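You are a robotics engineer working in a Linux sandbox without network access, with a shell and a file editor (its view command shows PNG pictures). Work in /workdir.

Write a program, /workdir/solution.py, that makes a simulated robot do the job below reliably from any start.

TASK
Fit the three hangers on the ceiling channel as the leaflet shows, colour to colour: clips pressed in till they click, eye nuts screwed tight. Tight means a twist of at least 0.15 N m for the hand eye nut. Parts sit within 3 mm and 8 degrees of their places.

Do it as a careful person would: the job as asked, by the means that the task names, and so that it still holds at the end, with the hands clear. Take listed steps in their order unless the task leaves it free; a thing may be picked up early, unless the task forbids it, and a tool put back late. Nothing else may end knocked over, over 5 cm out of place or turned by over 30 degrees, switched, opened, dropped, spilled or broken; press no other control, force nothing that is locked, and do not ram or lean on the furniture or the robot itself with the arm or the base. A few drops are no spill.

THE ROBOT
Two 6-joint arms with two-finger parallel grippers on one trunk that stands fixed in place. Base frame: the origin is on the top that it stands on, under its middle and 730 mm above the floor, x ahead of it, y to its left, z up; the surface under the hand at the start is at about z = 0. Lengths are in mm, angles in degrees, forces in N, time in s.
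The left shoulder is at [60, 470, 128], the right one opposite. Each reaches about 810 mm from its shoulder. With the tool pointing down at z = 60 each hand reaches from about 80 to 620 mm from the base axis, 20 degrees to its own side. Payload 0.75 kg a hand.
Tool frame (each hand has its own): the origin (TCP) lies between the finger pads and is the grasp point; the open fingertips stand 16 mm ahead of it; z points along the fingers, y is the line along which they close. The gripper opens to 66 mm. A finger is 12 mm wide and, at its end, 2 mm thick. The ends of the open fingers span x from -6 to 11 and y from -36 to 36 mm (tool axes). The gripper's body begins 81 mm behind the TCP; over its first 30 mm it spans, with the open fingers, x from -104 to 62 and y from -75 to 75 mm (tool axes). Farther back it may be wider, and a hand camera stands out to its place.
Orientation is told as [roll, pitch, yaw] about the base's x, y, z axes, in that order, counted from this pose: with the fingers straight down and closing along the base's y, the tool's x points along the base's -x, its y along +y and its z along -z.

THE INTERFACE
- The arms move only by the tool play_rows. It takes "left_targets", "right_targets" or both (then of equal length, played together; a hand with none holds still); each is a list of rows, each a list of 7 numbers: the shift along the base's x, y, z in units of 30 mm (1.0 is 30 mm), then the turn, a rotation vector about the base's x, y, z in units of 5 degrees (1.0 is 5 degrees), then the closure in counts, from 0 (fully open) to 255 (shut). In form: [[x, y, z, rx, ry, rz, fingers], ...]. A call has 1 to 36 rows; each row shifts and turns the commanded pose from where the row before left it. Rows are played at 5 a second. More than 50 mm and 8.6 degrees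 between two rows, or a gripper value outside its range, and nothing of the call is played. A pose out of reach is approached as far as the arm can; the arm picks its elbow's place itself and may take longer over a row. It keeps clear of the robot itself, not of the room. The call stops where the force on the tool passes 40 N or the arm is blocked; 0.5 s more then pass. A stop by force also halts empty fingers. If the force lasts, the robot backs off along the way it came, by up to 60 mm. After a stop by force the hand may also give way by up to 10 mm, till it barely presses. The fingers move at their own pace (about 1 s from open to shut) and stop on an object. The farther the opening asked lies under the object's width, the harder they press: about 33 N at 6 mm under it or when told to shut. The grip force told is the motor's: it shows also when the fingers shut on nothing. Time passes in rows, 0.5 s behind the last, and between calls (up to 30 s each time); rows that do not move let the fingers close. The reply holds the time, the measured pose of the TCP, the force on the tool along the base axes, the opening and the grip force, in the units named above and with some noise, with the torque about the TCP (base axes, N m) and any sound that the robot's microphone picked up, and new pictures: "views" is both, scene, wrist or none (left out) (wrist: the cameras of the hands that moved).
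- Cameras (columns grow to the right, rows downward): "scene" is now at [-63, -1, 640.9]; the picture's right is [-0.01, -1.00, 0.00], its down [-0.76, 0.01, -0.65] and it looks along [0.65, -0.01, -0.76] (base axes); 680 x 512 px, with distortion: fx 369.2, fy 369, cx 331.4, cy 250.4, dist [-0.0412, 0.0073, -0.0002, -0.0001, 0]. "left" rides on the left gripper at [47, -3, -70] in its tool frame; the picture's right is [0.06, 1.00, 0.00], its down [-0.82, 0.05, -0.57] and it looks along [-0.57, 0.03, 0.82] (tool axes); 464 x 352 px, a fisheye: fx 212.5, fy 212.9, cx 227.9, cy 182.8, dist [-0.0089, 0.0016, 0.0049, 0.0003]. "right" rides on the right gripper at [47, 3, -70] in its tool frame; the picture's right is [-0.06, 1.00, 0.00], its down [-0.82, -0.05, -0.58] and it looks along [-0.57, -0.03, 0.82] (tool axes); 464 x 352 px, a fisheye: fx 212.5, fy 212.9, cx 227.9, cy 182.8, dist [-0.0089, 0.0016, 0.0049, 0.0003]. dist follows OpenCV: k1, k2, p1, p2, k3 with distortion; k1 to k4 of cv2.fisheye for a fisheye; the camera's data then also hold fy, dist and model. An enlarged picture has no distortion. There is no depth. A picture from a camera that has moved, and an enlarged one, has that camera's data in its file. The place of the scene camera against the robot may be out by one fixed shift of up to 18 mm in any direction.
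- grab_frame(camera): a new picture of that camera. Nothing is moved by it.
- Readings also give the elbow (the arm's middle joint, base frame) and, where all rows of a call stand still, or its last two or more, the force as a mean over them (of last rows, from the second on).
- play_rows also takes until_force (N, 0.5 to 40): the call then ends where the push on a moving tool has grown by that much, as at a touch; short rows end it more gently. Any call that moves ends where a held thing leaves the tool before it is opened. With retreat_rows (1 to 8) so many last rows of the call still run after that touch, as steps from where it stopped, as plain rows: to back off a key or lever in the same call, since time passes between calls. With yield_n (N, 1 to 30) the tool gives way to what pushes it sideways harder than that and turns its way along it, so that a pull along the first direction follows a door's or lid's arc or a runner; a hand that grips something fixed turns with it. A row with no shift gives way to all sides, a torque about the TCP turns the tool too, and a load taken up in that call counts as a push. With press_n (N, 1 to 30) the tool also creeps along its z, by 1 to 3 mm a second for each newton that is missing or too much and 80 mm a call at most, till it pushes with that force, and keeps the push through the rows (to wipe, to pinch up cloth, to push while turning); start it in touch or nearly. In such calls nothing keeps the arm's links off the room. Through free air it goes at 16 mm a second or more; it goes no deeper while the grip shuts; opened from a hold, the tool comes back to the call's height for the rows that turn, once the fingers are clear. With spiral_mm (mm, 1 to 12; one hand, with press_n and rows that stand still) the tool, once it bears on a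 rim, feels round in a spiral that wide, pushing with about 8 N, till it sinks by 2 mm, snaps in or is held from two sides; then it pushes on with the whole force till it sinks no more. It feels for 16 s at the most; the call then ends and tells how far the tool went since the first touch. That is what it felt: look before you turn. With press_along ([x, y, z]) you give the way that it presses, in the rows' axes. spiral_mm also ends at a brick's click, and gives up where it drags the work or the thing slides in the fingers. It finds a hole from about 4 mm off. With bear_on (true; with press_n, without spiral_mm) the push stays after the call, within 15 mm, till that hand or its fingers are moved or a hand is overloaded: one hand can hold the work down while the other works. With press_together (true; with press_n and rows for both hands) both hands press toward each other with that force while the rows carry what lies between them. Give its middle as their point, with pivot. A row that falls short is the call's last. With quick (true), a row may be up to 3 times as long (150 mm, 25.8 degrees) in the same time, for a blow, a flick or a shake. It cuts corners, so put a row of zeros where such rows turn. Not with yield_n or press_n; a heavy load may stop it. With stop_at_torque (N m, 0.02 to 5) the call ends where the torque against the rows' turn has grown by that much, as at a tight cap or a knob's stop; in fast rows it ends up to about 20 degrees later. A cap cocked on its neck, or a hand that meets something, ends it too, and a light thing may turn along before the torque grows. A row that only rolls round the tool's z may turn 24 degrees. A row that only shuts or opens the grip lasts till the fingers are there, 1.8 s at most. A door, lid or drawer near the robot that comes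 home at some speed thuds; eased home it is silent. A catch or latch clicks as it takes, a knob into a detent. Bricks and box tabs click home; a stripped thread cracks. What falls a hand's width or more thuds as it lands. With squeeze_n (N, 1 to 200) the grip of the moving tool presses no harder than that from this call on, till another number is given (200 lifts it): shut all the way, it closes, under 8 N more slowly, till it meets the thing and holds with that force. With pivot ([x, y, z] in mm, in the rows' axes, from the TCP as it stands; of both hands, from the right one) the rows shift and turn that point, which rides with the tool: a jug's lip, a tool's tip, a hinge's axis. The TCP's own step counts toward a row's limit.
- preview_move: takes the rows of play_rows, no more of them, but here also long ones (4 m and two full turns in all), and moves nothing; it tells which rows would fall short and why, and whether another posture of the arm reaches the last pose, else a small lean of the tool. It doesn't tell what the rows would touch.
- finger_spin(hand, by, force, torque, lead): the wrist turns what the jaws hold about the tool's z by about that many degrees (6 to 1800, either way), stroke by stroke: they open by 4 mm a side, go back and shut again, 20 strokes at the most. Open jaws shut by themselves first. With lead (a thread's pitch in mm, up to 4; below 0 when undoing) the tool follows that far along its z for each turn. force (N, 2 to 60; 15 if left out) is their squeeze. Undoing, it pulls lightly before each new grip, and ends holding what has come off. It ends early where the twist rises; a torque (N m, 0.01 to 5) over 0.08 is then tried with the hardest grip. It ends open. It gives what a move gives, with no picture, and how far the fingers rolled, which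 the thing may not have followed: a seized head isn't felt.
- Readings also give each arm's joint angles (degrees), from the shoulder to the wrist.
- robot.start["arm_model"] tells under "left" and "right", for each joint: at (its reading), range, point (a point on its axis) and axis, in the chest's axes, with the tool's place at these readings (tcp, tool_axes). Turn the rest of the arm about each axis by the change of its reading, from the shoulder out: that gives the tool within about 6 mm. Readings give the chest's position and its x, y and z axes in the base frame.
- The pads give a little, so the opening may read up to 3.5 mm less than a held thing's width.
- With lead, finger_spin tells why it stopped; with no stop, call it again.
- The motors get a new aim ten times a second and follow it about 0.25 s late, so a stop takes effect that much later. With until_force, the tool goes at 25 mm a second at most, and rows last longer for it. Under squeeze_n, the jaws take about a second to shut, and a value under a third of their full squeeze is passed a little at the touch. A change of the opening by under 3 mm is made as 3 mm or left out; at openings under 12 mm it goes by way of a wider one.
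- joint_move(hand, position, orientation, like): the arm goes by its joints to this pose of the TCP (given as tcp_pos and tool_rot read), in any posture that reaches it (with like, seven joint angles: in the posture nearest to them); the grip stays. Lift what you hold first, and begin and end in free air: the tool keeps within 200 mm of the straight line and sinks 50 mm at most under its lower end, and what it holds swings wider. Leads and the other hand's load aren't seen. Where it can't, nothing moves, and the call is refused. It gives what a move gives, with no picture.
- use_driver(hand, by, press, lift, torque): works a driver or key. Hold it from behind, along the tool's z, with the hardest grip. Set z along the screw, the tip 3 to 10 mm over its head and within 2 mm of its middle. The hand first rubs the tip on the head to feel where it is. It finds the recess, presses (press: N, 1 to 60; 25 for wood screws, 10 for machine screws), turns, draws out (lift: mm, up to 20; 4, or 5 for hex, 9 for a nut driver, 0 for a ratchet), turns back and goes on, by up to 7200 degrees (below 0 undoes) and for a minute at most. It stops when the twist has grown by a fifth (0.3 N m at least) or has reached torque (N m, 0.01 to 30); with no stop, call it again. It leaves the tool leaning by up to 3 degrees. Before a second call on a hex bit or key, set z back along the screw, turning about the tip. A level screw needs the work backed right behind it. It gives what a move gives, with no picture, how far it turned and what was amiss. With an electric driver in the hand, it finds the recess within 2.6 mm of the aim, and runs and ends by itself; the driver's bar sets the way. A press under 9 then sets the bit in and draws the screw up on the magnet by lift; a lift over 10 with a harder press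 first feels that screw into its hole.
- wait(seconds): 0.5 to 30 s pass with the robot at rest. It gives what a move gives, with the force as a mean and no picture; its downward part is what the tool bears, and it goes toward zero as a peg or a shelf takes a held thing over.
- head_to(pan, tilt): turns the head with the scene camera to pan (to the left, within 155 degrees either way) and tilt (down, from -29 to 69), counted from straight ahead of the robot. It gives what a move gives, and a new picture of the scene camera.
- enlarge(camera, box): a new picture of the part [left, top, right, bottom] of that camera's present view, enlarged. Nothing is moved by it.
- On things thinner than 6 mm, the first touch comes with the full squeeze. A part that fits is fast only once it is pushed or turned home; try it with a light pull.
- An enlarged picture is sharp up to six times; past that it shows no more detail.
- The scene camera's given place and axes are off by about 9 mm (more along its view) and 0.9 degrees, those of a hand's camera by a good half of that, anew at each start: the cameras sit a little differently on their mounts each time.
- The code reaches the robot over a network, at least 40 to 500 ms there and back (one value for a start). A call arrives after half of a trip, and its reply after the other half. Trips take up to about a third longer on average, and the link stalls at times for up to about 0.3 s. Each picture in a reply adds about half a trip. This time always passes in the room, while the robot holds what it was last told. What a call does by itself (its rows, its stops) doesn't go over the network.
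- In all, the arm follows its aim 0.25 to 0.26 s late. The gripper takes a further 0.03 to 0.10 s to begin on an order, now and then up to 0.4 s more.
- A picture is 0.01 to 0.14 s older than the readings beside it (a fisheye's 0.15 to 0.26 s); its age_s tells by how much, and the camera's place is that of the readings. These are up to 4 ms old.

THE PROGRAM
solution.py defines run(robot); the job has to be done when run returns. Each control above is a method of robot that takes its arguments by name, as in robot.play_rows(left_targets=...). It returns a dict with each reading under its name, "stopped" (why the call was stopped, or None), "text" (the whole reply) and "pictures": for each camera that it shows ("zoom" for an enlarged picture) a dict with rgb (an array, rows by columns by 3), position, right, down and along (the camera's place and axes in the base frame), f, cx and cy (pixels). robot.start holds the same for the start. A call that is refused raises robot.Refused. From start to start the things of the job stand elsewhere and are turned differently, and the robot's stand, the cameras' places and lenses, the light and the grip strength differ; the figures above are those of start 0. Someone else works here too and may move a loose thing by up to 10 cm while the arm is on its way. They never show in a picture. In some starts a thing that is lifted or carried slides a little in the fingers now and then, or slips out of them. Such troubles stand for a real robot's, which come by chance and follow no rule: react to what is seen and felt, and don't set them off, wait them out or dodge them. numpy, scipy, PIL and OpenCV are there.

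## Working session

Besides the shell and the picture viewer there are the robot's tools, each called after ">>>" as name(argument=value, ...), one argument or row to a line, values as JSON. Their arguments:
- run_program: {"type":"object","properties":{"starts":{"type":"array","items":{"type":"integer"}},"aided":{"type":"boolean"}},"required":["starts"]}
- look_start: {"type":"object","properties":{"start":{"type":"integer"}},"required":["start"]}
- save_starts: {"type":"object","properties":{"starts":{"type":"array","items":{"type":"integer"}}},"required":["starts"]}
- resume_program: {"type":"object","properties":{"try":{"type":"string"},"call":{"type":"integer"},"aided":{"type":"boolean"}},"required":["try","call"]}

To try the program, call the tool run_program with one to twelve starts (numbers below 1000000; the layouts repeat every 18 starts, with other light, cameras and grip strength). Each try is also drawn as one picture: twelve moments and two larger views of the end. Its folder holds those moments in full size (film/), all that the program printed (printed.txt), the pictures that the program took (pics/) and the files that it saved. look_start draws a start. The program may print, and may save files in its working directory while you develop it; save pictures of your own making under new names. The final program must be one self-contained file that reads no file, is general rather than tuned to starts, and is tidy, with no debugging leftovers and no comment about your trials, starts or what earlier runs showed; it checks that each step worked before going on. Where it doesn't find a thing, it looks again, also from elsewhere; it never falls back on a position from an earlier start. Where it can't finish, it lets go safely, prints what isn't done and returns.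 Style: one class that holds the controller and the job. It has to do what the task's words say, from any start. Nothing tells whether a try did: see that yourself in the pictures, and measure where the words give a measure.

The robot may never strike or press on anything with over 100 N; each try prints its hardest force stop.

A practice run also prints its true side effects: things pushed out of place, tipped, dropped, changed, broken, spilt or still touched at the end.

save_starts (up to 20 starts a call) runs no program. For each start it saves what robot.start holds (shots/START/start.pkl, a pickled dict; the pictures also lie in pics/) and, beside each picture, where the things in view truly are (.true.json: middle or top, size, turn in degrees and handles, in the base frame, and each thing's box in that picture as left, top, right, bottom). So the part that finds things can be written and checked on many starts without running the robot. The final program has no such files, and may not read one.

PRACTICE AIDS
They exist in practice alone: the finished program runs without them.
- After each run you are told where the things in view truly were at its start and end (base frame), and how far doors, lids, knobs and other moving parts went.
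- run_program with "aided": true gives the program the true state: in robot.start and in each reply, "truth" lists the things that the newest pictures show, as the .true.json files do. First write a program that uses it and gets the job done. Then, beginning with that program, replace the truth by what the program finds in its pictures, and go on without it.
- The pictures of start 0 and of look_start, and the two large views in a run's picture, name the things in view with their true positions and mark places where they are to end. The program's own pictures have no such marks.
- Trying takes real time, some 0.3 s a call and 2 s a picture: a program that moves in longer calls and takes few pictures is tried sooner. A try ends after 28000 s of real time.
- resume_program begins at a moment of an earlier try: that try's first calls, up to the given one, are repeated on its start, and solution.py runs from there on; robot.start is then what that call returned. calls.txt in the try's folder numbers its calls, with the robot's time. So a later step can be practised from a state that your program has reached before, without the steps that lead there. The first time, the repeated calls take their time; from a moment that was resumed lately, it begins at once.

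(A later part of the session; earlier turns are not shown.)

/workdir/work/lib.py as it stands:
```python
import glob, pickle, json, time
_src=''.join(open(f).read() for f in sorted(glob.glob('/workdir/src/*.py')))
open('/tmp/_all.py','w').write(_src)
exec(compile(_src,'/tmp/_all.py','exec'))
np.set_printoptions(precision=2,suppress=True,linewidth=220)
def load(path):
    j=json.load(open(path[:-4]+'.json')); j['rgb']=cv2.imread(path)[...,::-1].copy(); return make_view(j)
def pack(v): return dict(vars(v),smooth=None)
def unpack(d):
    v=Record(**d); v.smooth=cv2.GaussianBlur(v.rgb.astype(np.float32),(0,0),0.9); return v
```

```bash
cd /workdir; cat src/b_board.py src/c_shapes.py
```

```text
# ---------------------------------------------------------------- the board and its texture

BOARD_HALF, BOARD_TOP = np.array([162.5, 420.0]), 15.0


def woodiness(colours):
    """High on the light, yellow table and low on the brown board."""
    r, g, b = np.moveaxis(np.log(colours + 4), -1, 0)
    return g + 0.5 * (2 * g - r - b)


def board_outline():
    """Points round the board, in its own frame, and the way out of it at each."""
    t = np.linspace(-0.95, 0.95, 60)
    one, zero = np.ones_like(t), np.zeros_like(t)
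    rim = np.vstack([np.c_[one, t, zero], np.c_[-one, t, zero], np.c_[t, one, zero], np.c_[t, -one, zero]])
    outward = np.trunc(rim)
    points = rim * np.r_[BOARD_HALF, 0]
    points[outward[:, 0] >= 0, 2] = BOARD_TOP
    return points, outward


def find_board(views):
    """The rough pose of the board, and how clearly its outline shows."""
    cell = 3.0
    xs, ys = np.arange(0, 750, cell), np.arange(-800, 800, cell)
    colours, seen = mosaic(views, grid(xs, ys, BOARD_TOP))
    slopes = [np.clip(g, -0.03, 0.03) * ~grow(~seen, 4) for g in np.gradient(blur(woodiness(colours), 2))]
    points, outward = board_outline()
    best = (None, -np.inf)
    for yaw in np.arange(-24, 24.1, 1.5):
        for scale in (0.96, 1.0, 1.04):
            at = np.round((points @ turn(EZ, yaw).T)[:, :2] * scale / cell).astype(int)
            low, total = at.min(0), 0
            for slope, weight in zip(slopes, turn(EZ, yaw) @ outward.T):
                kernel = np.zeros(at.max(0) - low + 1, np.float32)
                kernel[tuple((at - low).T)] = weight / (0.03 * len(at))
                total = total + cv2.matchTemplate(slope.astype(np.float32), kernel, cv2.TM_CCORR)
            i, j = np.unravel_index(total.argmax(), total.shape)
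            if total[i, j] > best[1]:
                best = (pose(turn(EZ, yaw), (xs[i - low[0]], ys[j - low[1]], 0)), total[i, j])
    return best


def camera_from_board(views, board):
    """Corrects the pose that the views share by the board's known size; gives the share of its outline that fits."""
    points, outward = board_outline()
    clear = (outward[:, 0] < 1) | (np.abs(points[:, 1]) > 240)
    points, outward = points[clear], outward[clear]
    points, along = carry(board, points), np.cross(EZ, outward) @ board[:3, :3].T
    start, step, found = views[0].pose, np.zeros(6), []

    def misfit(trial):
        for each in views:
            each.pose = nudged(start, trial)
        return np.concatenate([((project(v, p) - px) * n).sum(1) for v, p, px, n in found])

    for reach in (36, 24, 16, 10, 6, 4, 3):
        found.clear()
        for view in views:
            use = border_distance(view, project(view, points)) > reach + 4
            if not use.any():
                continue
            px = project(view, points[use])
            tangent = unit(project(view, points[use] + along[use]) - px)
            normal, offsets = tangent[:, ::-1] * [-1, 1], np.arange(-reach, reach + 0.1, 0.5)
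            line = px[:, None] + normal[:, None] * offsets[:, None]
            profile = np.mean([sample(view.smooth, line + k * tangent[:, None]) for k in (-4, -2, 0, 2, 4)], 0)
            shade = (profile / (profile.mean(1, keepdims=True) + 4)) @ [-1, 3.6, -2]
            rise = np.gradient(cv2.GaussianBlur(shade, (25, 1), min(reach / 3, 4), sigmaY=0.01), axis=1)
            row, i = np.arange(len(px)), rise[:, 1:-1].argmax(1) + 1
            at = offsets[i] + 0.5 * peak_offset(rise[row, i - 1], rise[row, i], rise[row, i + 1])
            found.append((view, points[use], px + normal * at[:, None], normal))
        step = least_squares(misfit, step, loss="cauchy", f_scale=reach / 6, x_scale=[10, 10, 10, 1, 1, 1]).x
        errors = misfit(step)
    return np.mean(np.abs(errors) < 1.5)


def beyond_board(board, points):
    """How far points lie outside the board's outline; negative over the board."""
    return (np.abs(carry(inverse(board), points)[..., :2]) - BOARD_HALF).max(-1)


def ground(board, points):
    return np.where(beyond_board(board, points) < 0, BOARD_TOP, 0.0)


def make_map(views, board):
    """The texture of board and table, millimetre by millimetre."""
    points = carry(board, grid(np.arange(-330, 330), np.arange(-560, 640), 0))
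    points[..., 2] = ground(board, points)
    colours, seen = mosaic(views, points)
    x, y, _ = np.moveaxis(carry(inverse(board), points), -1, 0)
    outside = beyond_board(board, points)
    flat = (outside < -3) | (outside > 18)
    flat &= ~((np.abs(x + 65) < 42) & (np.abs(y) < 200)) & ~((x > 158) & (np.abs(y) < 270))
    return Record(points=points, valid=seen & flat, grain=grain(colours, seen & flat, 1.2, 6))


def match_texture(chart, view, stride, half, reach):
    """Patches of a hand camera's picture that are found again in the map: their places and pixels."""
    points, valid = chart.points[::stride, ::stride], chart.valid[::stride, ::stride]
    rays = view.pose[:3, 3] - points
    steep = rays[..., 2] > 0.38 * norm(rays)
    if not steep.any():
        return np.zeros((0, 3)), np.zeros((0, 2))
    rows, cols = np.nonzero(steep)
    part = np.s_[max(rows.min() - reach, 0):rows.max() + reach, max(cols.min() - reach, 0):cols.max() + reach]
    points, pixels = points[part], project(view, points[part])
    valid = valid[part] & steep[part] & (border_distance(view, pixels) > 1) & (norm(pixels - view.centre) < 228)
    valid &= sample(view.hidden, pixels) == 0
    seen = grain(sample(view.smooth if stride > 1 else view.rgb, pixels), valid, 1.2 / stride ** 0.5, 6 / stride)
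    known = (blur(chart.grain, 0.65 * stride) if stride > 1 else chart.grain)[::stride, ::stride][part]
    known = cv2.copyMakeBorder(known, reach, reach, reach, reach, cv2.BORDER_CONSTANT)
    whole = cv2.erode(valid.astype(np.uint8), np.ones((2 * half + 1,) * 2, np.uint8), borderValue=0)
    spacing = half if whole.sum() > 150 * half ** 2 else half // 2
    places, found = [], []
    for i, j in np.argwhere(whole[::spacing, ::spacing]) * spacing:
        window = known[i - half:i + half + 2 * reach + 1, j - half:j + half + 2 * reach + 1]
        score = cv2.matchTemplate(window, seen[i - half:i + half + 1, j - half:j + half + 1], cv2.TM_CCOEFF_NORMED)
        p, q = np.unravel_index(score.argmax(), score.shape)
        if score[p, q] > 0.5 and 0 < p < 2 * reach and 0 < q < 2 * reach:
            di = p - reach + peak_offset(*score[p - 1:p + 2, q])
            dj = q - reach + peak_offset(*score[p, q - 1:q + 2])
            places.append(points[i, j] + di * unit((points[1, 0] - points[0, 0]) * [1, 1, 0]) * stride
                          + dj * unit((points[0, 1] - points[0, 0]) * [1, 1, 0]) * stride)
            found.append(pixels[i, j])
    return np.reshape(places, (-1, 3)), np.reshape(found, (-1, 2))


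def locate_camera(chart, view, lost):
    """Corrects a hand camera's pose by the texture; gives the pose's covariance, or None if it isn't found."""
    start = view.pose
    stages = ((2, 14, 32, (24, 10, 4, 2)), (2, 12, 8, (4, 2))) if lost else ()
    for stride, half, reach, scales in stages + ((1, 14, 7, (2, 0.7)), (1, 14, 3, (0.4,))):
        places, pixels = match_texture(chart, view, stride, half, reach)
        if len(places) < 15:
            view.pose = start
            return None
        before, step = view.pose, np.zeros(6)

        def misfit(trial):
            view.pose = nudged(before, trial)
            return np.r_[(project(view, places) - pixels).ravel(), trial / [30, 30, 30, 8, 8, 8]]

        for scale in scales:
            solved = least_squares(misfit, step, loss="cauchy", f_scale=scale, x_scale=[3, 3, 3, 1, 1, 1])
            step = solved.x
        errors = norm(misfit(step)[:-6].reshape(-1, 2))
    if np.sum(errors < 1) < max(15, 0.55 * len(errors)):
        view.pose = start
        return None
    return np.linalg.inv(solved.jac.T @ solved.jac) * (2 * np.median(errors)) ** 2


# ---------------------------------------------------------------- the arms' true poses

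# Spreads of: the shoulder's place, the joints' zeros, their sag per N m, the camera's place and turn on its mount.
ERROR_SPREAD = np.array([20, 20, 2] + [2.0] * 6 + [0.01, 0.03, 0.1, 0.3, 0.3, 0.05] + [4, 4, 6] + [0.6] * 3)
SIGHTING_NOISE = np.diag(np.array([0.25] * 3 + [0.07] * 3) ** 2)


def true_tool(hand, errors, joints, torques=None):
    torques = gravity_torques(hand, joints) if torques is None else torques
    return shifted(forward(hand, joints + errors[3:9] + errors[9:15] * torques), errors[:3])


def true_mount(mount, errors):
    return mount @ nudged(np.eye(4), errors[15:])


def joints_for(hand, errors, tool):
    """The joint readings at which the tool truly has this pose, or None out of reach."""
    joints = backward(hand, shifted(tool, -errors[:3]))
    if joints is None:
        return None
    joints = joints - errors[3:9]
    return joints - errors[9:15] * gravity_torques(hand, joints)


def fit_errors(hand, mount, sightings, errors):
    """The arm's errors that explain best where its camera was seen to be."""
    def misfit(trial):
        camera = true_mount(mount, trial)
        gaps = [s.weight @ gap(true_tool(hand, trial, s.joints, s.torques) @ camera, s.camera) for s in sightings]
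        return np.concatenate(gaps + [trial / ERROR_SPREAD])

    return least_squares(misfit, errors, loss="soft_l1", f_scale=2, x_scale=ERROR_SPREAD, max_nfev=12, ftol=1e-4).x


# ---------------------------------------------------------------- shapes, and fitting them to pictures

def circle(count):
    angles = np.arange(count) * 2 * np.pi / count
    return np.c_[np.cos(angles), np.sin(angles), np.zeros(count)]


CORNERS = np.array(list(np.ndindex(2, 2, 2))) * 2.0 - 1


# A shape is a list of solids. A solid's pieces are the corners of the convex bodies that make it up.

def rod(radius, low, high, paint="metal", bore=0.0, floor=-np.inf):
    pieces = np.vstack([circle(16) * radius + EZ * z for z in (low, high)])[None]
    return Record(form="rod", radius=radius, low=low, high=high, paint=paint, bore=bore, floor=floor, pieces=pieces)


def block(low, high, paint="metal"):
    middle, half = np.add(low, high) / 2, np.abs(np.subtract(high, low)) / 2
    return Record(form="block", middle=middle, half=half, paint=paint, pieces=(middle + CORNERS * half)[None])


def ring(radius, wire, height):
    cuts = np.array([EZ * height + out * radius + wire * np.array([out, -out, EY, -EY])
                     for out in circle(12)[:, [0, 2, 1]]])
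    pieces = np.concatenate([cuts, np.roll(cuts, 1, 0)], 1)
    return Record(form="ring", radius=radius, wire=wire, height=height, paint="metal", pieces=pieces)


def corners_of(shape):
    return np.vstack([solid.pieces.reshape(-1, 3) for solid in shape])


def middle_of(shape):
    corners = corners_of(shape)
    return (corners.min(0) + corners.max(0)) / 2


def distance_to(shape, points):
    """How far points in a shape's frame lie outside it; negative inside."""
    x, y, z = np.moveaxis(points, -1, 0)
    off_axis, nearest = np.hypot(x, y), np.inf
    for solid in shape:
        if solid.form == "block":
            beyond = np.abs(points - solid.middle) - solid.half
            distance = norm(np.maximum(beyond, 0)) + np.minimum(beyond.max(-1), 0)
        elif solid.form == "ring":
            distance = np.hypot(np.hypot(x, z - solid.height) - solid.radius, y) - solid.wire
        else:
            distance = np.maximum(off_axis - solid.radius, np.maximum(solid.low - z, z - solid.high))
            if solid.bore:
                distance = np.maximum(distance, np.minimum(solid.bore - off_axis, z - solid.floor))
        nearest = np.minimum(nearest, distance)
    return nearest


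def edges_of(solid, eye):
    """Points on the edges and outlines of a solid as seen from an eye, and the edges' directions."""
    def straight(a, b):
        count = int(min(norm(b - a) / 1.5, 30)) + 1
        return a + (b - a) * ((np.arange(count) + 1.0) / (count + 1))[:, None], np.tile(unit(b - a), (count, 1))

    if solid.form == "block":
        corners = solid.pieces[0]
        return [straight(corners[i], corners[i | bit]) for i in range(8) for bit in (1, 2, 4) if not i & bit]
    if solid.form == "ring":
        out = circle(40)[:, [0, 2, 1]]
        middles, along = out * solid.radius + EZ * solid.height, np.cross(EY, out)
        return [(middles + side * solid.wire * unit(np.cross(along, middles - eye)), along) for side in (-1, 1)]
    rims = [(solid.radius, solid.low), (solid.radius, solid.high)] + [(solid.bore, solid.high)] * bool(solid.bore)
    edges = [(circle(int(12 + 3 * r)) * r + EZ * z, np.cross(EZ, circle(int(12 + 3 * r)))) for r, z in rims]
    spread = np.degrees(np.arccos(min(solid.radius / (norm(eye[:2]) + 1e-6), 1)))
    for side in (-1, 1):
        foot = turn(EZ, heading(eye) + side * spread) @ EX * solid.radius
        edges.append(straight(foot + EZ * solid.low, foot + EZ * solid.high))
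    return edges


def visible_edges(shape, place, view, screens=()):
    """The points of a shape's edges that show in a view, in its own frame, with their directions and solids."""
    eye = carry(inverse(place), view.pose[:3, 3])
    edges = [(p, t, np.full(len(p), i)) for i, solid in enumerate(shape) for p, t in edges_of(solid, eye)]
    points, along, solids = (np.concatenate(column) for column in zip(*edges))
    pixels = project(view, carry(place, points))
    shows = (border_distance(view, pixels) > 3) & (np.abs((unit(points - eye) * along).sum(1)) < 0.93)
    if view.hidden is not None:
        shows &= sample(view.hidden, pixels) == 0
    points, along, solids = points[shows], along[shows], solids[shows]
    rays = points[:, None] + unit(eye - points)[:, None] * np.r_[0.5, 1:8, 8:62:2][:, None]
    shows = distance_to(shape, rays).min(1, initial=1) > -0.15
    for other, other_place in screens:
        shows &= distance_to(other, carry(inverse(other_place) @ place, rays)).min(1, initial=1) > 0.3
    return points[shows], along[shows], solids[shows]


def find_edges(view, points, along, reach):
    """The picture's edges within reach (mm) of points: their pixels, normals and strengths, and pixels per mm."""
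    pixels = project(view, points)
    tangent = unit(project(view, points + 0.5 * along) - pixels)
    normal, scale = tangent[:, ::-1] * [-1, 1], view.focal[0] / np.median(norm(points - view.pose[:3, 3]))
    step = max(0.5, reach * scale / 14)
    offsets = np.arange(-1, 1.001, 1 / np.ceil(reach * scale / step + 2)) * (reach * scale + 2 * step)
    line = pixels[:, None] + normal[:, None] * offsets[:, None]
    profile = np.mean([sample(view.smooth, line + k * max(step, 1) * tangent[:, None]) for k in (-1.5, 0, 1.5)], 0)
    slope = np.gradient(np.log(profile + 12), axis=1)
    shade = slope.mean(-1, keepdims=True)
    strength = np.sqrt(shade[..., 0] ** 2 + 6 * norm(slope - shade) ** 2)
    peaks = (strength[:, 1:-1] >= strength[:, :-2]) & (strength[:, 1:-1] > strength[:, 2:])
    liking = np.minimum(strength[:, 1:-1], 0.12) * peaks / (1 + (offsets[1:-1] / (0.6 * reach * scale)) ** 2)
    row, i = np.arange(len(points)), liking.argmax(1) + 1
    at = offsets[i] + (offsets[1] - offsets[0]) * peak_offset(*(strength[row, i + k] for k in (-1, 0, 1)))
    return pixels + normal * at[:, None], normal, np.where(liking.max(1) > 0, strength[row, i], 0), scale


def fit_edges(shape, place, looks, spread, reaches, screens=()):
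    """Fits a shape to views. Spread is how far its place is trusted: along, then about the base axes.

    Gives the place, and the share of the shape's edges that lie on edges of the pictures."""
    centre = carry(place, middle_of(shape))
    step, share = np.zeros(6), 0.0

    def moved(trial):
        return nudged(pose(position=centre), trial) @ shifted(place, -centre)

    for reach in reaches:
        at, found = moved(step), []
        for view in looks:
            points, along, _ = visible_edges(shape, at, view, screens)
            if len(points) > 8:
                pixels, normals, strength, scale = find_edges(view, carry(at, points), along @ at[:3, :3].T, reach)
                blur_px = max(reach * scale / 4, 0.5)
                found.append((view, points, pixels, normals, np.minimum(strength / 0.04, 1), blur_px, scale))
        if not found:
            return place, 0.0

        def misses(trial):
            return [((project(view, carry(moved(trial), points)) - pixels) * normals).sum(1)
                    for view, points, pixels, normals, *_ in found]

        def misfit(trial):
            soft = [0.4 * weight * np.sign(miss) * np.sqrt(np.log1p((miss / blur_px) ** 2))
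                    for miss, (*_, weight, blur_px, _) in zip(misses(trial), found)]
            return np.concatenate(soft + [trial / spread])

        step = least_squares(misfit, step, x_scale=np.minimum(spread, 1), max_nfev=8, ftol=1e-3).x
        share = np.mean([np.mean((np.abs(miss) < max(0.35 * scale, 0.7)) * weight)
                         for miss, (*_, weight, _, scale) in zip(misses(step), found)])
    return moved(step), share


def silhouette(shape, place, view):
    """A picture of a shape: 1 where it is metal and 2 where it is coloured."""
    picture, eye = np.zeros(view.size[::-1], np.uint8), carry(inverse(place), view.pose[:3, 3])
    for solid in sorted(shape, key=lambda s: -abs(eye[2] - s.pieces[..., 2].mean())):
        for pixels in project(view, carry(place, solid.pieces)):
            hull = cv2.convexHull((np.clip(pixels, -3000, 3000) * 8).astype(np.int32))
            cv2.fillConvexPoly(picture, hull, 1 if solid.paint == "metal" else 2, shift=3)
    return picture
```

```bash
cd /workdir; cat src/d_parts.py src/d_room.py
```

```text
# ---------------------------------------------------------------- the parts, and finding them

# A part's z is its axis, from its foot up. A seat's x runs along the channel, from the board under the mark's middle.
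SHAPES = {
    "clip": [block((-19.75, -16.8, 0.2), (19.75, 16.8, 18.7)), rod(19.35, 18.7, 32.7, "colour", 15.7, 22),
             rod(3.05, 22, 56.7), rod(2.1, 56.7, 57.7)],
    "damper": [rod(15, 2.5, 9.6, "colour"), rod(15, 16.4, 23.5, "colour"), rod(13.7, 0, 26, "colour", 3.6)],
    "nut": [rod(12, 0, 3.1), rod(7, 3.1, 20.9), rod(3.05, 20.9, 51), ring(11.9, 3, 65)]}
SEAT = [block((-12, -12, 1.1), (12, 12, 1.2), "colour")] + [solid for s in (-1, 1) for solid in (
    block((s * 21.25, -8, 1.2), (s * 22.75, 8, 4.2)), block((-45, s * 17.8, 17), (45, s * 22.5, 18)),
    block((-45, s * 21, 0), (45, s * 22.5, 17)))]
COLOURS = ("green", "blue", "red")
# How a part can rest: its tilt, its roll about its axis, the height of its middle, and the turn that repeats its look.
RESTS = {"clip": ((0, 0, 29, 180), (81, 90, 21, 360), (90, 0, 20, 360)),
         "damper": ((0, 0, 13, 15), (90, 0, 15, 180)),
         "nut": ((0, 0, 40, 180), (97, 90, 7, 360))}


def resting(kind, rest, yaw, middle):
    rotation = turn(EZ, yaw) @ turn(EY, rest[0]) @ turn(EZ, rest[1])
    return pose(rotation, middle - rotation @ middle_of(SHAPES[kind]))


def tilt_of(place):
    return angle_between(place[:3, 2], EZ)


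def paint_evidence(colours):
    """For each paint, from -1 to 1, how surely each pixel shows it."""
    r, g, b = np.moveaxis(np.log(colours + 6), -1, 0)
    leads = {"green": 2 * g - r - b - 0.5, "blue": b - r - 0.3, "red": np.minimum(r + b - 2 * g - 0.35, r - b - 0.5),
             "cloth": np.minimum(r - b - 0.95, 0.3 - np.abs(r + b - 2 * g))}
    return {paint: np.clip(lead / 0.15, -1, 1) for paint, lead in leads.items()}


def edge_field(image, full):
    """Each edge as a vector of twice its angle, of length 1 from a slope of full on."""
    dy, dx = np.gradient(image, axis=(0, 1))
    field = np.stack([(dx * dx - dy * dy).sum(-1), (2 * dx * dy).sum(-1)], -1)
    size = norm(field)[..., None] + 1e-9
    return field / size * np.minimum(np.sqrt(size) / full, 1)


def evidence_in(view, screens):
    """What a close-up shows of the paints, of metal and of edges, but for the known things that screen it."""
    evidence, light = paint_evidence(view.smooth), np.log(view.smooth + 12)
    around = np.log(cv2.medianBlur(view.smooth.astype(np.uint8), 61) + 12.0)
    r, g, b = np.moveaxis(light - around, -1, 0)
    grey = np.clip((b - r) / 0.05 - 1 + np.clip(g / 0.2, 0, 1.5), -1, 1)
    evidence["metal"] = np.minimum(grey, -np.max(list(evidence.values()), 0))
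    evidence["edges"] = blur(edge_field(light, 0.12), 0.8)
    for image in evidence.values():
        image[~view.seen] = 0
    for shape, place, colour in screens:
        covered = grow(silhouette(shape, place, view), 2)
        for paint in {"metal", "edges", colour or "metal"}:
            evidence[paint][covered] = 0
    return evidence


def close_up(views, target, half=75):
    """A picture made from views with one eye, that looks at a target with one pixel to the millimetre."""
    eye = views[0].pose[:3, 3]
    aimed = pose(swing(views[0].pose[:3, 2], target - eye) @ views[0].pose[:3, :3], eye)
    distance, span = norm(target - eye), np.arange(-half, half + 1)
    view = Record(pose=aimed, size=np.array([len(span)] * 2), model=None, dist=None, hidden=None,
                  focal=np.array([distance] * 2), centre=np.array([half, half], float))
    points = carry(aimed, grid(span, span, distance).swapaxes(0, 1))
    view.smooth, view.seen = mosaic(views, points)
    if views[0].hidden is not None:
        view.seen &= sample(views[0].hidden, project(views[0], points)) == 0
    view.seen = ~grow(~view.seen, 2)
    return view


def best_rests(view, evidence, kind, colour, board, reach):
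    """For each way that a part can rest, the place near the middle of a close-up that explains it best."""
    maps = np.dstack([evidence[colour or "metal"], evidence["metal"], evidence["edges"]]).astype(np.float32)
    maps = cv2.copyMakeBorder(maps, *[reach] * 4, cv2.BORDER_CONSTANT)
    parts = []
    for rest in RESTS[kind]:
        height = ground(board, carry(view.pose, EZ * view.focal[0])) + rest[2]
        best = Record(kind=kind, colour=colour, share=-1)
        for yaw in np.arange(0, rest[3], 6 if kind == "nut" else 12):
            picture = silhouette(SHAPES[kind], resting(kind, rest, yaw, on_plane(view, view.centre, height)), view)
            x, y, w, h = cv2.boundingRect(grow(picture, 3).astype(np.uint8))
            picture = picture[y:y + h, x:x + w]
            rim = grow(picture, 3) & ~grow(picture, 1)
            masks = np.dstack([picture == 2, picture == 1]).astype(float)
            outline = edge_field(blur(masks, 0.8), 0.45)
            model = np.dstack([masks[..., 0] - rim * bool(colour), 0.4 * masks[..., 1] - 0.4 * rim, 2.5 * outline])
            scores = cv2.matchTemplate(maps[y:y + h + 2 * reach, x:x + w + 2 * reach], model.astype(np.float32),
                                       cv2.TM_CCORR) / np.abs(model).sum()
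            if scores.max() > best.share:
                pixel = np.array(np.unravel_index(scores.argmax(), scores.shape))[::-1] - reach + view.centre
                middle = on_plane(view, pixel, ground(board, on_plane(view, pixel, height)) + rest[2])
                best.share, best.place = scores.max(), resting(kind, rest, yaw, middle)
        parts.append(best)
    return parts


def refit(views, part, reaches):
    """Fits a resting part to the views' edges. Only a near camera can tell its height."""
    near = norm(views[0].pose[:3, 3] - part.place[:3, 3]) < 300
    lean = 0.7 if tilt_of(part.place) < 3 else 4
    spread = np.array([5, 5, 4 if near else 0.3, lean, lean, 10])
    part.place, edges = fit_edges(SHAPES[part.kind], part.place, views, spread, reaches + (0.8, 0.5) * bool(near))
    return edges


def best_part(views, view, kind, colour, board, screens):
    """The part's likeliest place near the middle of a close-up, fitted to the views' edges, and how well it fits."""
    evidence = evidence_in(view, screens)
    parts = best_rests(view, evidence, kind, colour, board, 30)
    least = max(max(part.share for part in parts) - 0.1, 0.2)
    for part in parts:
        part.fit = part.edges = 0.0
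        if part.share > least:
            edges = part.edges = refit(views, part, (3.5, 2, 1.2))
            painted = evidence[colour][silhouette(SHAPES[kind], part.place, view) == 2].mean() if colour else 1
            part.fit = (edges + part.share) / 2 * np.clip(painted + 0.3, 0, 1)
    return max(parts, key=lambda part: part.fit)


def blobs(mask, points, least):
    """Points spread over the larger patches of a mask."""
    _, labels, stats, _ = cv2.connectedComponentsWithStats(mask.astype(np.uint8))
    seeds = []
    for label in np.nonzero(stats[1:, 4] >= least)[0] + 1:
        patch = points[labels == label]
        while len(patch) >= least:
            seeds.append(patch[norm(patch - patch[norm(patch - patch.mean(0)).argmax()]) < 85].mean(0))
            patch = patch[norm(patch - seeds[-1]) > 48]
    return seeds


def overview_of(views, board, screens):
    """The evidence over the whole place of work, and where each of its pixels lies at a part's height."""
    overview = close_up(views, carry(board, (-20, 30, 30)), 600)
    at = on_plane(overview, grid(*[np.arange(overview.size[0])] * 2, 0).swapaxes(0, 1)[..., :2], 28)
    x, y, _ = np.moveaxis(carry(inverse(board), at), -1, 0)
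    overview.seen &= (beyond_board(board, at) < 220) & ((x < 185) | (np.abs(y) > 240)) & (y > -510)
    return overview, evidence_in(overview, screens), at


def find_parts(views, board, wanted, screens):
    """The loose parts that the scene camera's views show; wanted lists their kinds and colours."""
    _, evidence, at = overview_of(views, board, screens)
    evidence["metal"] = np.minimum(blur(evidence["metal"], 1), 3 * blur(norm(evidence["edges"]), 3) - 1)
    trials = [Record(kind=kind, colour=colour, view=close_up(views, seed), part=None)
              for kind, colour in dict.fromkeys(wanted)
              for seed in blobs(evidence[colour or "metal"] > 0.2, at, 120 if colour else 200)]
    parts, wanted, screens = [], list(wanted), list(screens)
    for colours in (COLOURS, (None,)):
        while True:
            left = [trial for trial in trials if (trial.kind, trial.colour) in wanted and trial.colour in colours]
            for trial in left:
                trial.part = trial.part or best_part(views, trial.view, trial.kind, trial.colour, board, screens)
            part = max((trial.part for trial in left), key=lambda p: p.fit, default=None)
            if part is None or part.fit < 0.32:
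                break
            parts.append(part)
            wanted.remove((part.kind, part.colour))
            screens.append((SHAPES[part.kind], part.place, part.colour))
            for trial in left:
                if norm(trial.part.place[:3, 3] - part.place[:3, 3]) < 80 and trial.colour == part.colour:
                    trial.part = None
    return parts


def find_seats(views, board):
    """The seat in the channel at each coloured mark that shows."""
    points = carry(board, grid(np.arange(-95, -45), np.arange(-175, 175), BOARD_TOP + 1.2))
    evidence, seats = paint_evidence(mosaic(views, points)[0]), {}
    for colour in COLOURS:
        patch = np.clip(evidence[colour], 0, 1)
        score = 2 * cv2.boxFilter(patch, -1, (24, 24), normalize=False) - cv2.boxFilter(patch, -1, (36, 36), normalize=False)
        at = np.unravel_index(blur(score, 2).argmax(), score.shape)
        if score[at] > 150:
            guess = pose(board[:3, :3] @ turn(EZ, 90), points[at] - 1.2 * EZ)
            seats[colour] = fit_edges(SEAT, guess, views, np.array([4, 4, 0.05, 0.05, 0.05, 0.2]), (3, 2, 1.2))[0]
    return seats


def find_clutter(views, board, screens):
    """The pegs on the board and the cloth beside it, as shapes with their places."""
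    overview, evidence, at = overview_of(views, board, screens)
    light = np.log(overview.smooth + 12)
    yellow = blur((light - np.log(cv2.medianBlur(overview.smooth.astype(np.uint8), 21) + 12.0)) @ [0, 1.3, -1], 1.2)
    free = (beyond_board(board, at) < -28) & (norm(evidence["edges"]) > 0)
    _, _, stats, middles = cv2.connectedComponentsWithStats(((yellow > 0.085) & free).astype(np.uint8))
    things = [([rod(4, -7, 7)], pose(position=on_plane(overview, middle, BOARD_TOP + 7)))
              for middle, (*_, width, height, area) in zip(middles, stats) if area > 12 and max(width, height) < 20]
    cloth = cv2.erode((evidence["cloth"] > 0).astype(np.uint8), np.ones((7, 7))) > 0
    for cell in np.unique(np.round(at[cloth & (beyond_board(board, at) > 0)][:, :2] / 40), axis=0):
        things.append(([block((-20, -20, 0), (20, 20, 40))], pose(position=np.r_[40 * cell, 0])))
    return things


# ---------------------------------------------------------------- keeping clear of things

FULL_OPENING = 66.0
FINGER = ((16, 3, 2), (2, 7, 10), (-36, 12, 36), (-75, 17, 36))  # at each z: half its width, and its thickness
GRIPPER = [block((-24, -75, -111), (24, 75, -72)), block((-112, -25, -138), (-60, 25, -92)),
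           block((-60, -20, -125), (24, 20, -95)), block((24, -9, -100), (60, 9, -62)),
           block((-25, -25, -225), (25, 25, -111))]
# These are given in the board's frame.
BOARD = [block(np.r_[-BOARD_HALF, 0], np.r_[BOARD_HALF, BOARD_TOP])]
CHANNEL = [block((-92.5, -180, 15), (-47.5, 180, 33))]
CHOCKS = [block((-92.5, -191, 15), (-47.5, 191, 30))] + [block((-102, y - 15, 15), (-38, y + 15, 27)) for y in (-150, 0, 150)]
LEAFLET, LEAFLET_FOOT = [block((0, -265, 0), (200, 265, 290))], pose(turn(EY, 19), (164, 0, 0))


def finger_pieces(opening):
    return [np.array([(x * half, side * (opening / 2 + y * thick), z) for x in (-1, 1) for y in (0, 1) for z, half, thick in cuts])
            for side in (-1, 1) for cuts in zip(FINGER, FINGER[1:])]


def skin(piece, spacing):
    """Points over the faces of a piece with eight corners."""
    corners = piece.reshape(2, 2, 2, 3)
    shares = [np.linspace(0, 1, int(norm(np.diff(corners, axis=i)).max() / spacing) + 2) for i in range(3)]
    points = np.einsum("ia,jb,kc,abcd->ijkd", *[np.c_[1 - share, share] for share in shares], corners)
    inner = np.zeros(points.shape[:3], bool)
    inner[1:-1, 1:-1, 1:-1] = True
    return points[~inner]


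@lru_cache(maxsize=None)
def hand_points(opening):
    """Points over the gripper, and the room that each of them needs."""
    points = np.vstack([skin(piece, 5 if piece[:, 2].min() > -40 else 10) for piece in finger_pieces(opening)]
                       + [skin(solid.pieces[0], 14) for solid in GRIPPER])
    return points, np.clip(0.06 * (16 - points[:, 2]), 0, 8)


def finger_mask(view, tool, opening):
    mask = np.zeros(view.size[::-1], np.uint8)
    for piece in finger_pieces(opening):
        pixels = np.clip(project(view, carry(tool, skin(piece, 10))), -5000, 5000)
        cv2.fillConvexPoly(mask, cv2.convexHull(pixels.astype(np.int32)), 255)
    return grow(mask, int(view.focal[0] / 60)).astype(np.uint8)


def obstacle(shape, place, room=2.0):
    corners = carry(place, corners_of(shape))
    return Record(shape=shape, into=inverse(place), room=room, low=corners.min(0), high=corners.max(0))


def clearance(obstacles, points, needs=0.0, most=30.0):
    """By how much points keep farther from the table and the obstacles than they need."""
    needs = np.broadcast_to(needs, len(points))
    least = min(most, (points[:, 2] - needs).min() - 0.8)
    low, high = (points - needs[:, None]).min(0), (points + needs[:, None]).max(0)
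    for each in obstacles:
        reach = max(least, 0) + each.room
        if (each.low < high + reach).all() and (each.high > low - reach).all():
            near = (np.maximum(each.low - points, points - each.high).max(1) < needs + reach).nonzero()[0]
            if len(near):
                distances = distance_to(each.shape, carry(each.into, points[near])) - needs[near]
                least = min(least, distances.min() - each.room)
    return least


def hand_clearance(obstacles, tool, opening):
    points, needs = hand_points(int(opening))
    return clearance(obstacles, carry(tool, points), needs)


def raised(hand, joints, height, pull):
    """The joint angles with the wrist lifted and drawn in, and the tool turned as little as may be."""
    tool = shifted(forward(hand, joints), height * EZ)
    while True:
        found = backward(hand, shifted(tool, turn(EZ, joints[0]) @ EX * -pull))
        if found is not None and found[2] > JOINT_LOW[2] + 8:
            found[[3, 5]] = joints[[3, 5]]
            return np.clip(found, JOINT_LOW, JOINT_HIGH)
        pull += 15
        if pull > 400:
            return joints


# ---------------------------------------------------------------- ways to hold the parts

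def hold(spin, lean, height, depth, width, gap=9):
    """A grasp in a part's frame. The jaws close across its axis, and the tool leans on it about that line.

    The tool's z crosses the axis at the height, by depth ahead of the TCP. The fingers come in with a gap a side."""
    rotation = turn(EZ, spin) @ turn(EY, -lean) @ DOWN
    return Record(tool=pose(rotation, height * EZ - depth * rotation[:, 2]), width=width, opening=width + 2 * gap, lean=lean)


def fitting_holds(part):
    """The grasps from above in which a standing part can be fitted."""
    if part.kind == "clip":
        return [hold(spin, 0, 18, 6, 40, gap) for gap in (9, 5) for spin in (90, 270)]
    if part.kind == "damper":
        return [hold(spin, 0, 20, 9, 30, gap) for gap in (10, 5) for spin in range(0, 360, 20)]
    return [hold(spin, 0, 65, 2, 6, 12) for spin in (0, 180)]


def moving_holds(part):
    """The grasps in which a part can be stood up or carried elsewhere."""
    standing = tilt_of(part.place) < 30
    up = part.place[2, :3]
    level = heading(-up)
    if part.kind == "clip":
        leans = (0, 20, -20, 40) if standing else (45, 51, 39, 66, 81, 96)
        return [hold(spin, lean, 18 if standing else 15, 6, 40 if spin % 180 else 38, gap)
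                for gap in (9, 5) for lean in leans for spin in (0, 90, 180, 270)
                if standing or abs((turn(EZ, spin) @ EY) @ up) < 0.65]
    if part.kind == "damper":
        leans, spins = ((0, 25), range(0, 360, 30)) if standing else ((45, 52, 75, 90), (level, level + 180))
        return [hold(spin, lean, 18 if standing else 15, 7, 30, gap) for gap in (10, 5) for lean in leans for spin in spins]
    if standing:
        return [hold(spin, lean, 65, 2, 6, 12) for lean in (0, 25, -25) for spin in (0, 180)]
    return [hold(spin + roll, lean, height, depth, 6, gap)
            for gap in (10, 5) for roll in (0, 15, -15) for lean in (63, 58, 68, 80, 97, 112) for height in (37, 32, 42)
            for spin in (level, level + 180) for depth in (7, 9, 10.5, 11.5)]
```

```bash
cd /workdir; cat src/e_robot.py; cat solution.py; cat work/t_find.py; ls runs; ls shots 2>/dev/null
```

```text
# ---------------------------------------------------------------- the controller and the job

FULL_OPENING = 66.0
SLACK = np.array([0.28, 0.5, 0.35, 0.12, 0.06, 0.2])  # how far a moving joint trails its command
PARK = {"left": (270, 540, 280), "right": (270, -540, 280)}


def eased(length, pace):
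    """The distances after each row of a move that speeds up to pace and slows down again."""
    count = 1
    while True:
        rows = np.arange(count)
        speeds = np.minimum(pace, np.minimum(0.2 * (rows + 1), 0.04 * (count - rows) ** 1.6))
        if speeds.sum() >= length:
            return np.cumsum(speeds) * length / speeds.sum()
        count += 1


class Setback(Exception):
    """A step did not work out."""


class HangerFitter:
    def __init__(self, robot):
        self.robot, self.reading = robot, robot.start
        self.arms = {}
        for hand in HANDS:
            arm = self.arms[hand] = Record(joints=None, strain=np.zeros(6), tension=np.zeros(6), closure=0, errors=np.zeros(21),
                                           sightings=[], held=None)
            self.take_reading(hand)
            arm.mount = inverse(forward(hand, arm.joints)) @ make_view(robot.start["pictures"][hand]).told
        self.scene = make_view(robot.start["pictures"]["scene"])
        self.board = self.chart = None

    # ------------------------------------------------------------ readings and moves

    def call(self, name, **arguments):
        reply = getattr(self.robot, name)(**arguments)
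        if "right_tcp_pos" in reply:
            self.reading = reply
            for hand in HANDS:
                self.take_reading(hand)
        return reply

    def take_reading(self, hand):
        """Updates the joints, which the tool's pose tells more finely than their own readings."""
        arm, reading = self.arms[hand], self.reading
        rotation = Rotation.from_euler("xyz", reading[hand + "_tool_rot"], degrees=True).as_matrix() @ DOWN
        coarse = np.delete(reading[hand + "_joint angles"], 2) * ([-1, 1, 1, -1, 1, -1] if hand == "left" else 1)
        fine = backward(hand, pose(rotation, reading[hand + "_tcp_pos"]))
        joints = fine if fine is not None and np.abs(fine - coarse).max() < 1.5 else coarse
        if arm.joints is not None:
            arm.strain = arm.strain - (joints - arm.joints)
        arm.joints = joints

    def tool(self, hand):
        return true_tool(hand, self.arms[hand].errors, self.arms[hand].joints)

    def opening(self, hand):
        return self.reading[hand + "_grip_width"]

    def send(self, hand, commands, **options):
        """Plays commanded joint angles as rows, and gives the last reply."""
        arm = self.arms[hand]
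        for first in range(0, len(commands), 36):
            part = commands[first:first + 36]
            poses = [forward(hand, q) for q in [arm.joints + arm.strain] + list(part)]
            rows = [(gap(a, b) / [30, 30, 30, 5, 5, 5]).tolist() + [arm.closure] for a, b in zip(poses, poses[1:])]
            arm.strain = part[-1] - arm.joints
            reply = self.call("play_rows", **{hand + "_targets": rows}, **options)
            if reply["stopped"]:
                break
        return reply

    def follow(self, hand, path, pace=0.8, rest=1, **options):
        """Eases through joint angles, leading each joint by its slack in the way that it goes."""
        arm = self.arms[hand]
        path, droop = np.vstack([arm.joints, path]), arm.strain - arm.tension
        dense, leads = [path[0]], [arm.tension]
        for a, b in zip(path, path[1:]):
            count = int(np.abs(b - a).max() / 4) + 1
            dense += [a + (b - a) * (i + 1) / count for i in range(count)]
            share = np.clip((b - a) / 0.06, -1, 1)
            leads += [SLACK * share + leads[-1] * (1 - np.abs(share)) * 0.5] * count
        poses = [forward(hand, q) for q in dense]
        steps = np.array([gap(a, b) for a, b in zip(poses, poses[1:])])
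        sizes = np.max([norm(steps[:, :3]) / 40, norm(steps[:, 3:]) / 6.5, np.abs(np.diff(dense, axis=0)).max(1) / 12], 0)
        lengths = np.r_[0, np.cumsum(sizes + 1e-6)]
        times = eased(lengths[-1], pace)
        wanted = np.array([np.interp(times, lengths, column) for column in np.transpose(dense)]).T
        commands = wanted + droop + np.array(leads)[np.searchsorted(lengths, times - 1e-9)]
        reply = self.send(hand, np.vstack([commands] + [commands[-1]] * rest), **options)
        moved = (np.abs(arm.joints - path[0]) > 0.12) & (np.abs(path[-1] - path[-2]) > 0.06)
        arm.tension = np.where(moved, leads[-1], np.clip(arm.strain - droop, -SLACK, SLACK))
        return reply

    def settle(self, hand, goal, tip=np.eye(4), within=0.5, height=1.0, lean=1.0, tries=14):
        """Corrects the pose of a frame that rides on the tool, by the easy wrist joints as far as they will do."""
        arm, weights = self.arms[hand], 1 / np.array([within, within, height, lean, lean, lean])
        for count in range(tries):
            at = self.tool(hand) @ tip
            error = gap(at, goal) * weights
            if max(norm(error[:2]), abs(error[2]), norm(error[3:])) < 1:
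                break
            slopes = np.array([gap(at, true_tool(hand, arm.errors, arm.joints + 0.1 * e) @ tip) * 10 * weights
                               for e in np.eye(6)]).T
            choices = []
            for moving in np.ndindex(2, 2, 2):
                step = np.linalg.lstsq(slopes * (moving + (1, 1, 1)), error, rcond=1e-4)[0]
                choices.append((norm(slopes @ step - error) ** 2 + 0.5 * sum(moving), step))
            step = min(choices, key=lambda choice: choice[0])[1]
            share, before = np.clip(step / 0.08, -1, 1), arm.joints
            lead = np.where(np.abs(step) > 1e-6, SLACK * share, 0.5 * arm.tension)
            droop = arm.strain - arm.tension
            command = before + step + droop + lead
            rows = int(np.abs(step).max() / 0.8) + 1
            start = before + arm.strain
            commands = [start + (command - start) * (i + 1) / rows for i in range(rows)]
            self.send(hand, np.array(commands))
            moved = (arm.joints - before) * np.sign(step) > 0.1
            arm.tension = np.where(moved, lead, np.clip(arm.strain - droop, -0.8 * SLACK, 0.8 * SLACK))
        else:
            count = tries
        return count, error / weights

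    def joints_at(self, hand, tool):
        joints = joints_for(hand, self.arms[hand].errors, tool)
        if joints is None:
            raise Setback("a place is out of reach")
        return joints

    def line(self, hand, goal, spacing=15.0, **options):
        """Moves the tool straight to a true pose."""
        start = self.tool(hand)
        step = gap(start, goal)
        count = int(max(norm(step[:3]) / spacing, norm(step[3:]) / (spacing / 2.5))) + 1
        path = [self.joints_at(hand, nudged(start, step * (i + 1) / count)) for i in range(count)]
        return self.follow(hand, path, **options)

    def grip(self, hand, opening, **options):
        arm = self.arms[hand]
        arm.closure = int(round(255 * (1 - np.clip(opening / FULL_OPENING, 0, 1))))
        return self.send(hand, [arm.joints + arm.strain] * 2, **options)

    # ------------------------------------------------------------ looking

    def enlarge(self, camera, box):
        return make_view(self.call("enlarge", camera=camera, box=[int(x) for x in box])["pictures"]["zoom"])

    def scene_tiles(self, region, zoom):
        """Enlarged pictures of the scene camera that together show the points of a region."""
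        pixels = np.clip(project(self.scene, region), 0, self.scene.size)
        size, low, high = self.scene.size / zoom, pixels.min(0), pixels.max(0)
        counts = np.maximum(np.ceil((high - low - size) / (0.88 * size)), 0).astype(int) + 1
        corners = [np.linspace(a, b - s, n) if n > 1 else [(a + b - s) / 2]
                   for a, b, s, n in zip(low, high, size, counts)]
        views = []
        for corner in grid(*corners, 0).reshape(-1, 3)[:, :2]:
            corner = np.clip(corner, 0, self.scene.size - size)
            if (np.abs(pixels - corner - size / 2) <= size / 2).all(1).any():
                views.append(self.enlarge("scene", np.r_[corner, corner + size]))
                views[-1].pose = self.scene.pose
        return views

    def survey(self):
        """Finds the board, corrects the scene camera by it and maps the texture on and round it."""
        for pan, tilt in ((-8, 56), (10, 50), (-28, 50), (-8, 66)):
            self.scene = make_view(self.call("head_to", pan=pan, tilt=tilt)["pictures"]["scene"])
            board, clearness = find_board([self.scene])
            if clearness < 0.3:
                continue
            region = carry(board, grid(np.linspace(-250, 215, 9), np.linspace(-500, 520, 15), 0)).reshape(-1, 3)
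            views = self.scene_tiles(region, 1000 / self.scene.focal[0])
            if camera_from_board(views, board) > 0.75:
                self.scene.pose, self.board, self.chart = views[0].pose, board, make_map(views, board)
                return views
        raise Setback("the board with the channel is not to be seen")

    def camera(self, hand):
        arm = self.arms[hand]
        return self.tool(hand) @ true_mount(arm.mount, arm.errors)

    def hand_view(self, hand, box=None):
        if box is None:
            view = make_view(self.call("grab_frame", camera=hand)["pictures"][hand])
        else:
            view = self.enlarge(hand, box)
        view.pose = self.camera(hand)
        view.hidden = finger_mask(view, self.tool(hand), self.opening(hand))
        return view

    def sight(self, hand):
        """Finds the hand camera's true pose from the texture, and learns the arm's errors from it."""
        arm, view = self.arms[hand], self.hand_view(hand)
        expected = view.pose
        spread = locate_camera(self.chart, view, lost=len(arm.sightings) < 4)
        if spread is not None:
            weight = np.linalg.cholesky(np.linalg.inv(spread + SIGHTING_NOISE)).T
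            arm.sightings.append(Record(joints=arm.joints, torques=gravity_torques(hand, arm.joints),
                                        camera=view.pose, weight=weight))
            arm.errors = fit_errors(hand, arm.mount, arm.sightings, arm.errors)
            self.log("sight", hand, gap(expected, view.pose), gap(self.camera(hand), view.pose))
        view.pose = self.camera(hand)
        return spread is not None

    def log(self, *a):
        print("%6.1f" % self.reading["t"], *a)
import sys; sys.path.insert(0,'/workdir/work')
from lib import *
def run(robot):
    s=HangerFitter(robot)
    for h in HANDS:
        T=s.tool(h); s.line(h,shifted(T,[0,0,max(0,250-T[2,3])]))
        s.follow(h,[s.joints_at(h,pointing_down(PARK[h]))])
    V=s.survey()
    r=robot.grab_frame(camera='scene')
    pickle.dump(dict(tiles=[pack(v) for v in V],scene=pack(s.scene),board=s.board,truth=r.get('truth'),joints={h:s.arms[h].joints for h in HANDS}),open('tiles.pkl','wb'))
from fitdims import *
ims=[]
for f in sys.argv[1:]:
    D=pickle.load(open(f,'rb')); V=[unpack(v) for v in D['tiles']]; B=D['board']; t0=time.time()
    S=find_seats(V,B)
    screens=[(CHANNEL+CHOCKS,B,None)]+[(SEAT[:1],p,c) for c,p in S.items()]+[([rod(105,0,150)],pose(position=SHOULDER[h]*[1,1,0]),None) for h in HANDS]
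    P=find_parts(V,B,[(k,c) for k in ('clip','damper') for c in COLOURS]+[('nut',None)]*3,screens)
    C=find_clutter(V,B,screens+[(SHAPES[p.kind],p.place,p.colour) for p in P])
    T=[t for t in D['truth']]
    ov=close_up(V,carry(B,(-20,0,30)),560); ov.rgb=ov.smooth.astype(np.uint8); im=ov.rgb.copy(); out=[]
    for sh,pl in C+[(CHOCKS,B),(LEAFLET,B@LEAFLET_FOOT)]: 
        for c in cv2.findContours(silhouette(sh,pl,ov),0,1)[0]: cv2.polylines(im,[c],True,(0,255,0))
    for p in P:
        pl=p.place
        overlay(SHAPES[p.kind],pl,ov,im)
        m=carry(pl,middle_of(SHAPES[p.kind])); tt=min(T,key=lambda t:norm(t['centre']-m))
        out.append((p,m,np.array(tt['centre']),tilt_of(pl),tt))
    bt=np.array([347.5,-93 if 'start11' not in f else -43,0])
    out=[(p,carry(inverse(B),m)-(c-bt),tl,tt) for p,m,c,tl,tt in out]
    print(f,len(P),'time %.1f'%(time.time()-t0),np.array([p.fit for p in P]),[carry(inverse(B),p[:3,3])[:2].round(1).tolist() for p in S.values()])
    print('   pegs',[carry(inverse(B),p[:3,3])[:2].round().tolist() for s,p in C if s[0].form=='rod'])
    for p,d,tl,tt in out:
        if norm(d)>3 or abs(tl-tt['tilt'])>6 or p.kind not in tt['name']: print('  ',p.kind,p.colour,'%.2f fit %.2f'%(p.share,p.fit),d,round(tl),tt['tilt'],tt['name'])
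    ims.append(cv2.resize(im[320:800],None,fx=.7,fy=.7,interpolation=cv2.INTER_AREA))
show(ims[:4],2)
002_start3
003_start0
004_start0
005_start0
005_start11
005_start13
006_start0
007_start0
008_start0
008_start11
009_start0
010_start0
011_start0
011_start11
012_start0
012_start1
012_start2
012_start3
012_start4
012_start5
012_start6
012_start7
012_start8
0
1
10
11
12
13
14
15
16
17
2
3
4
5
6
7
8
9
```

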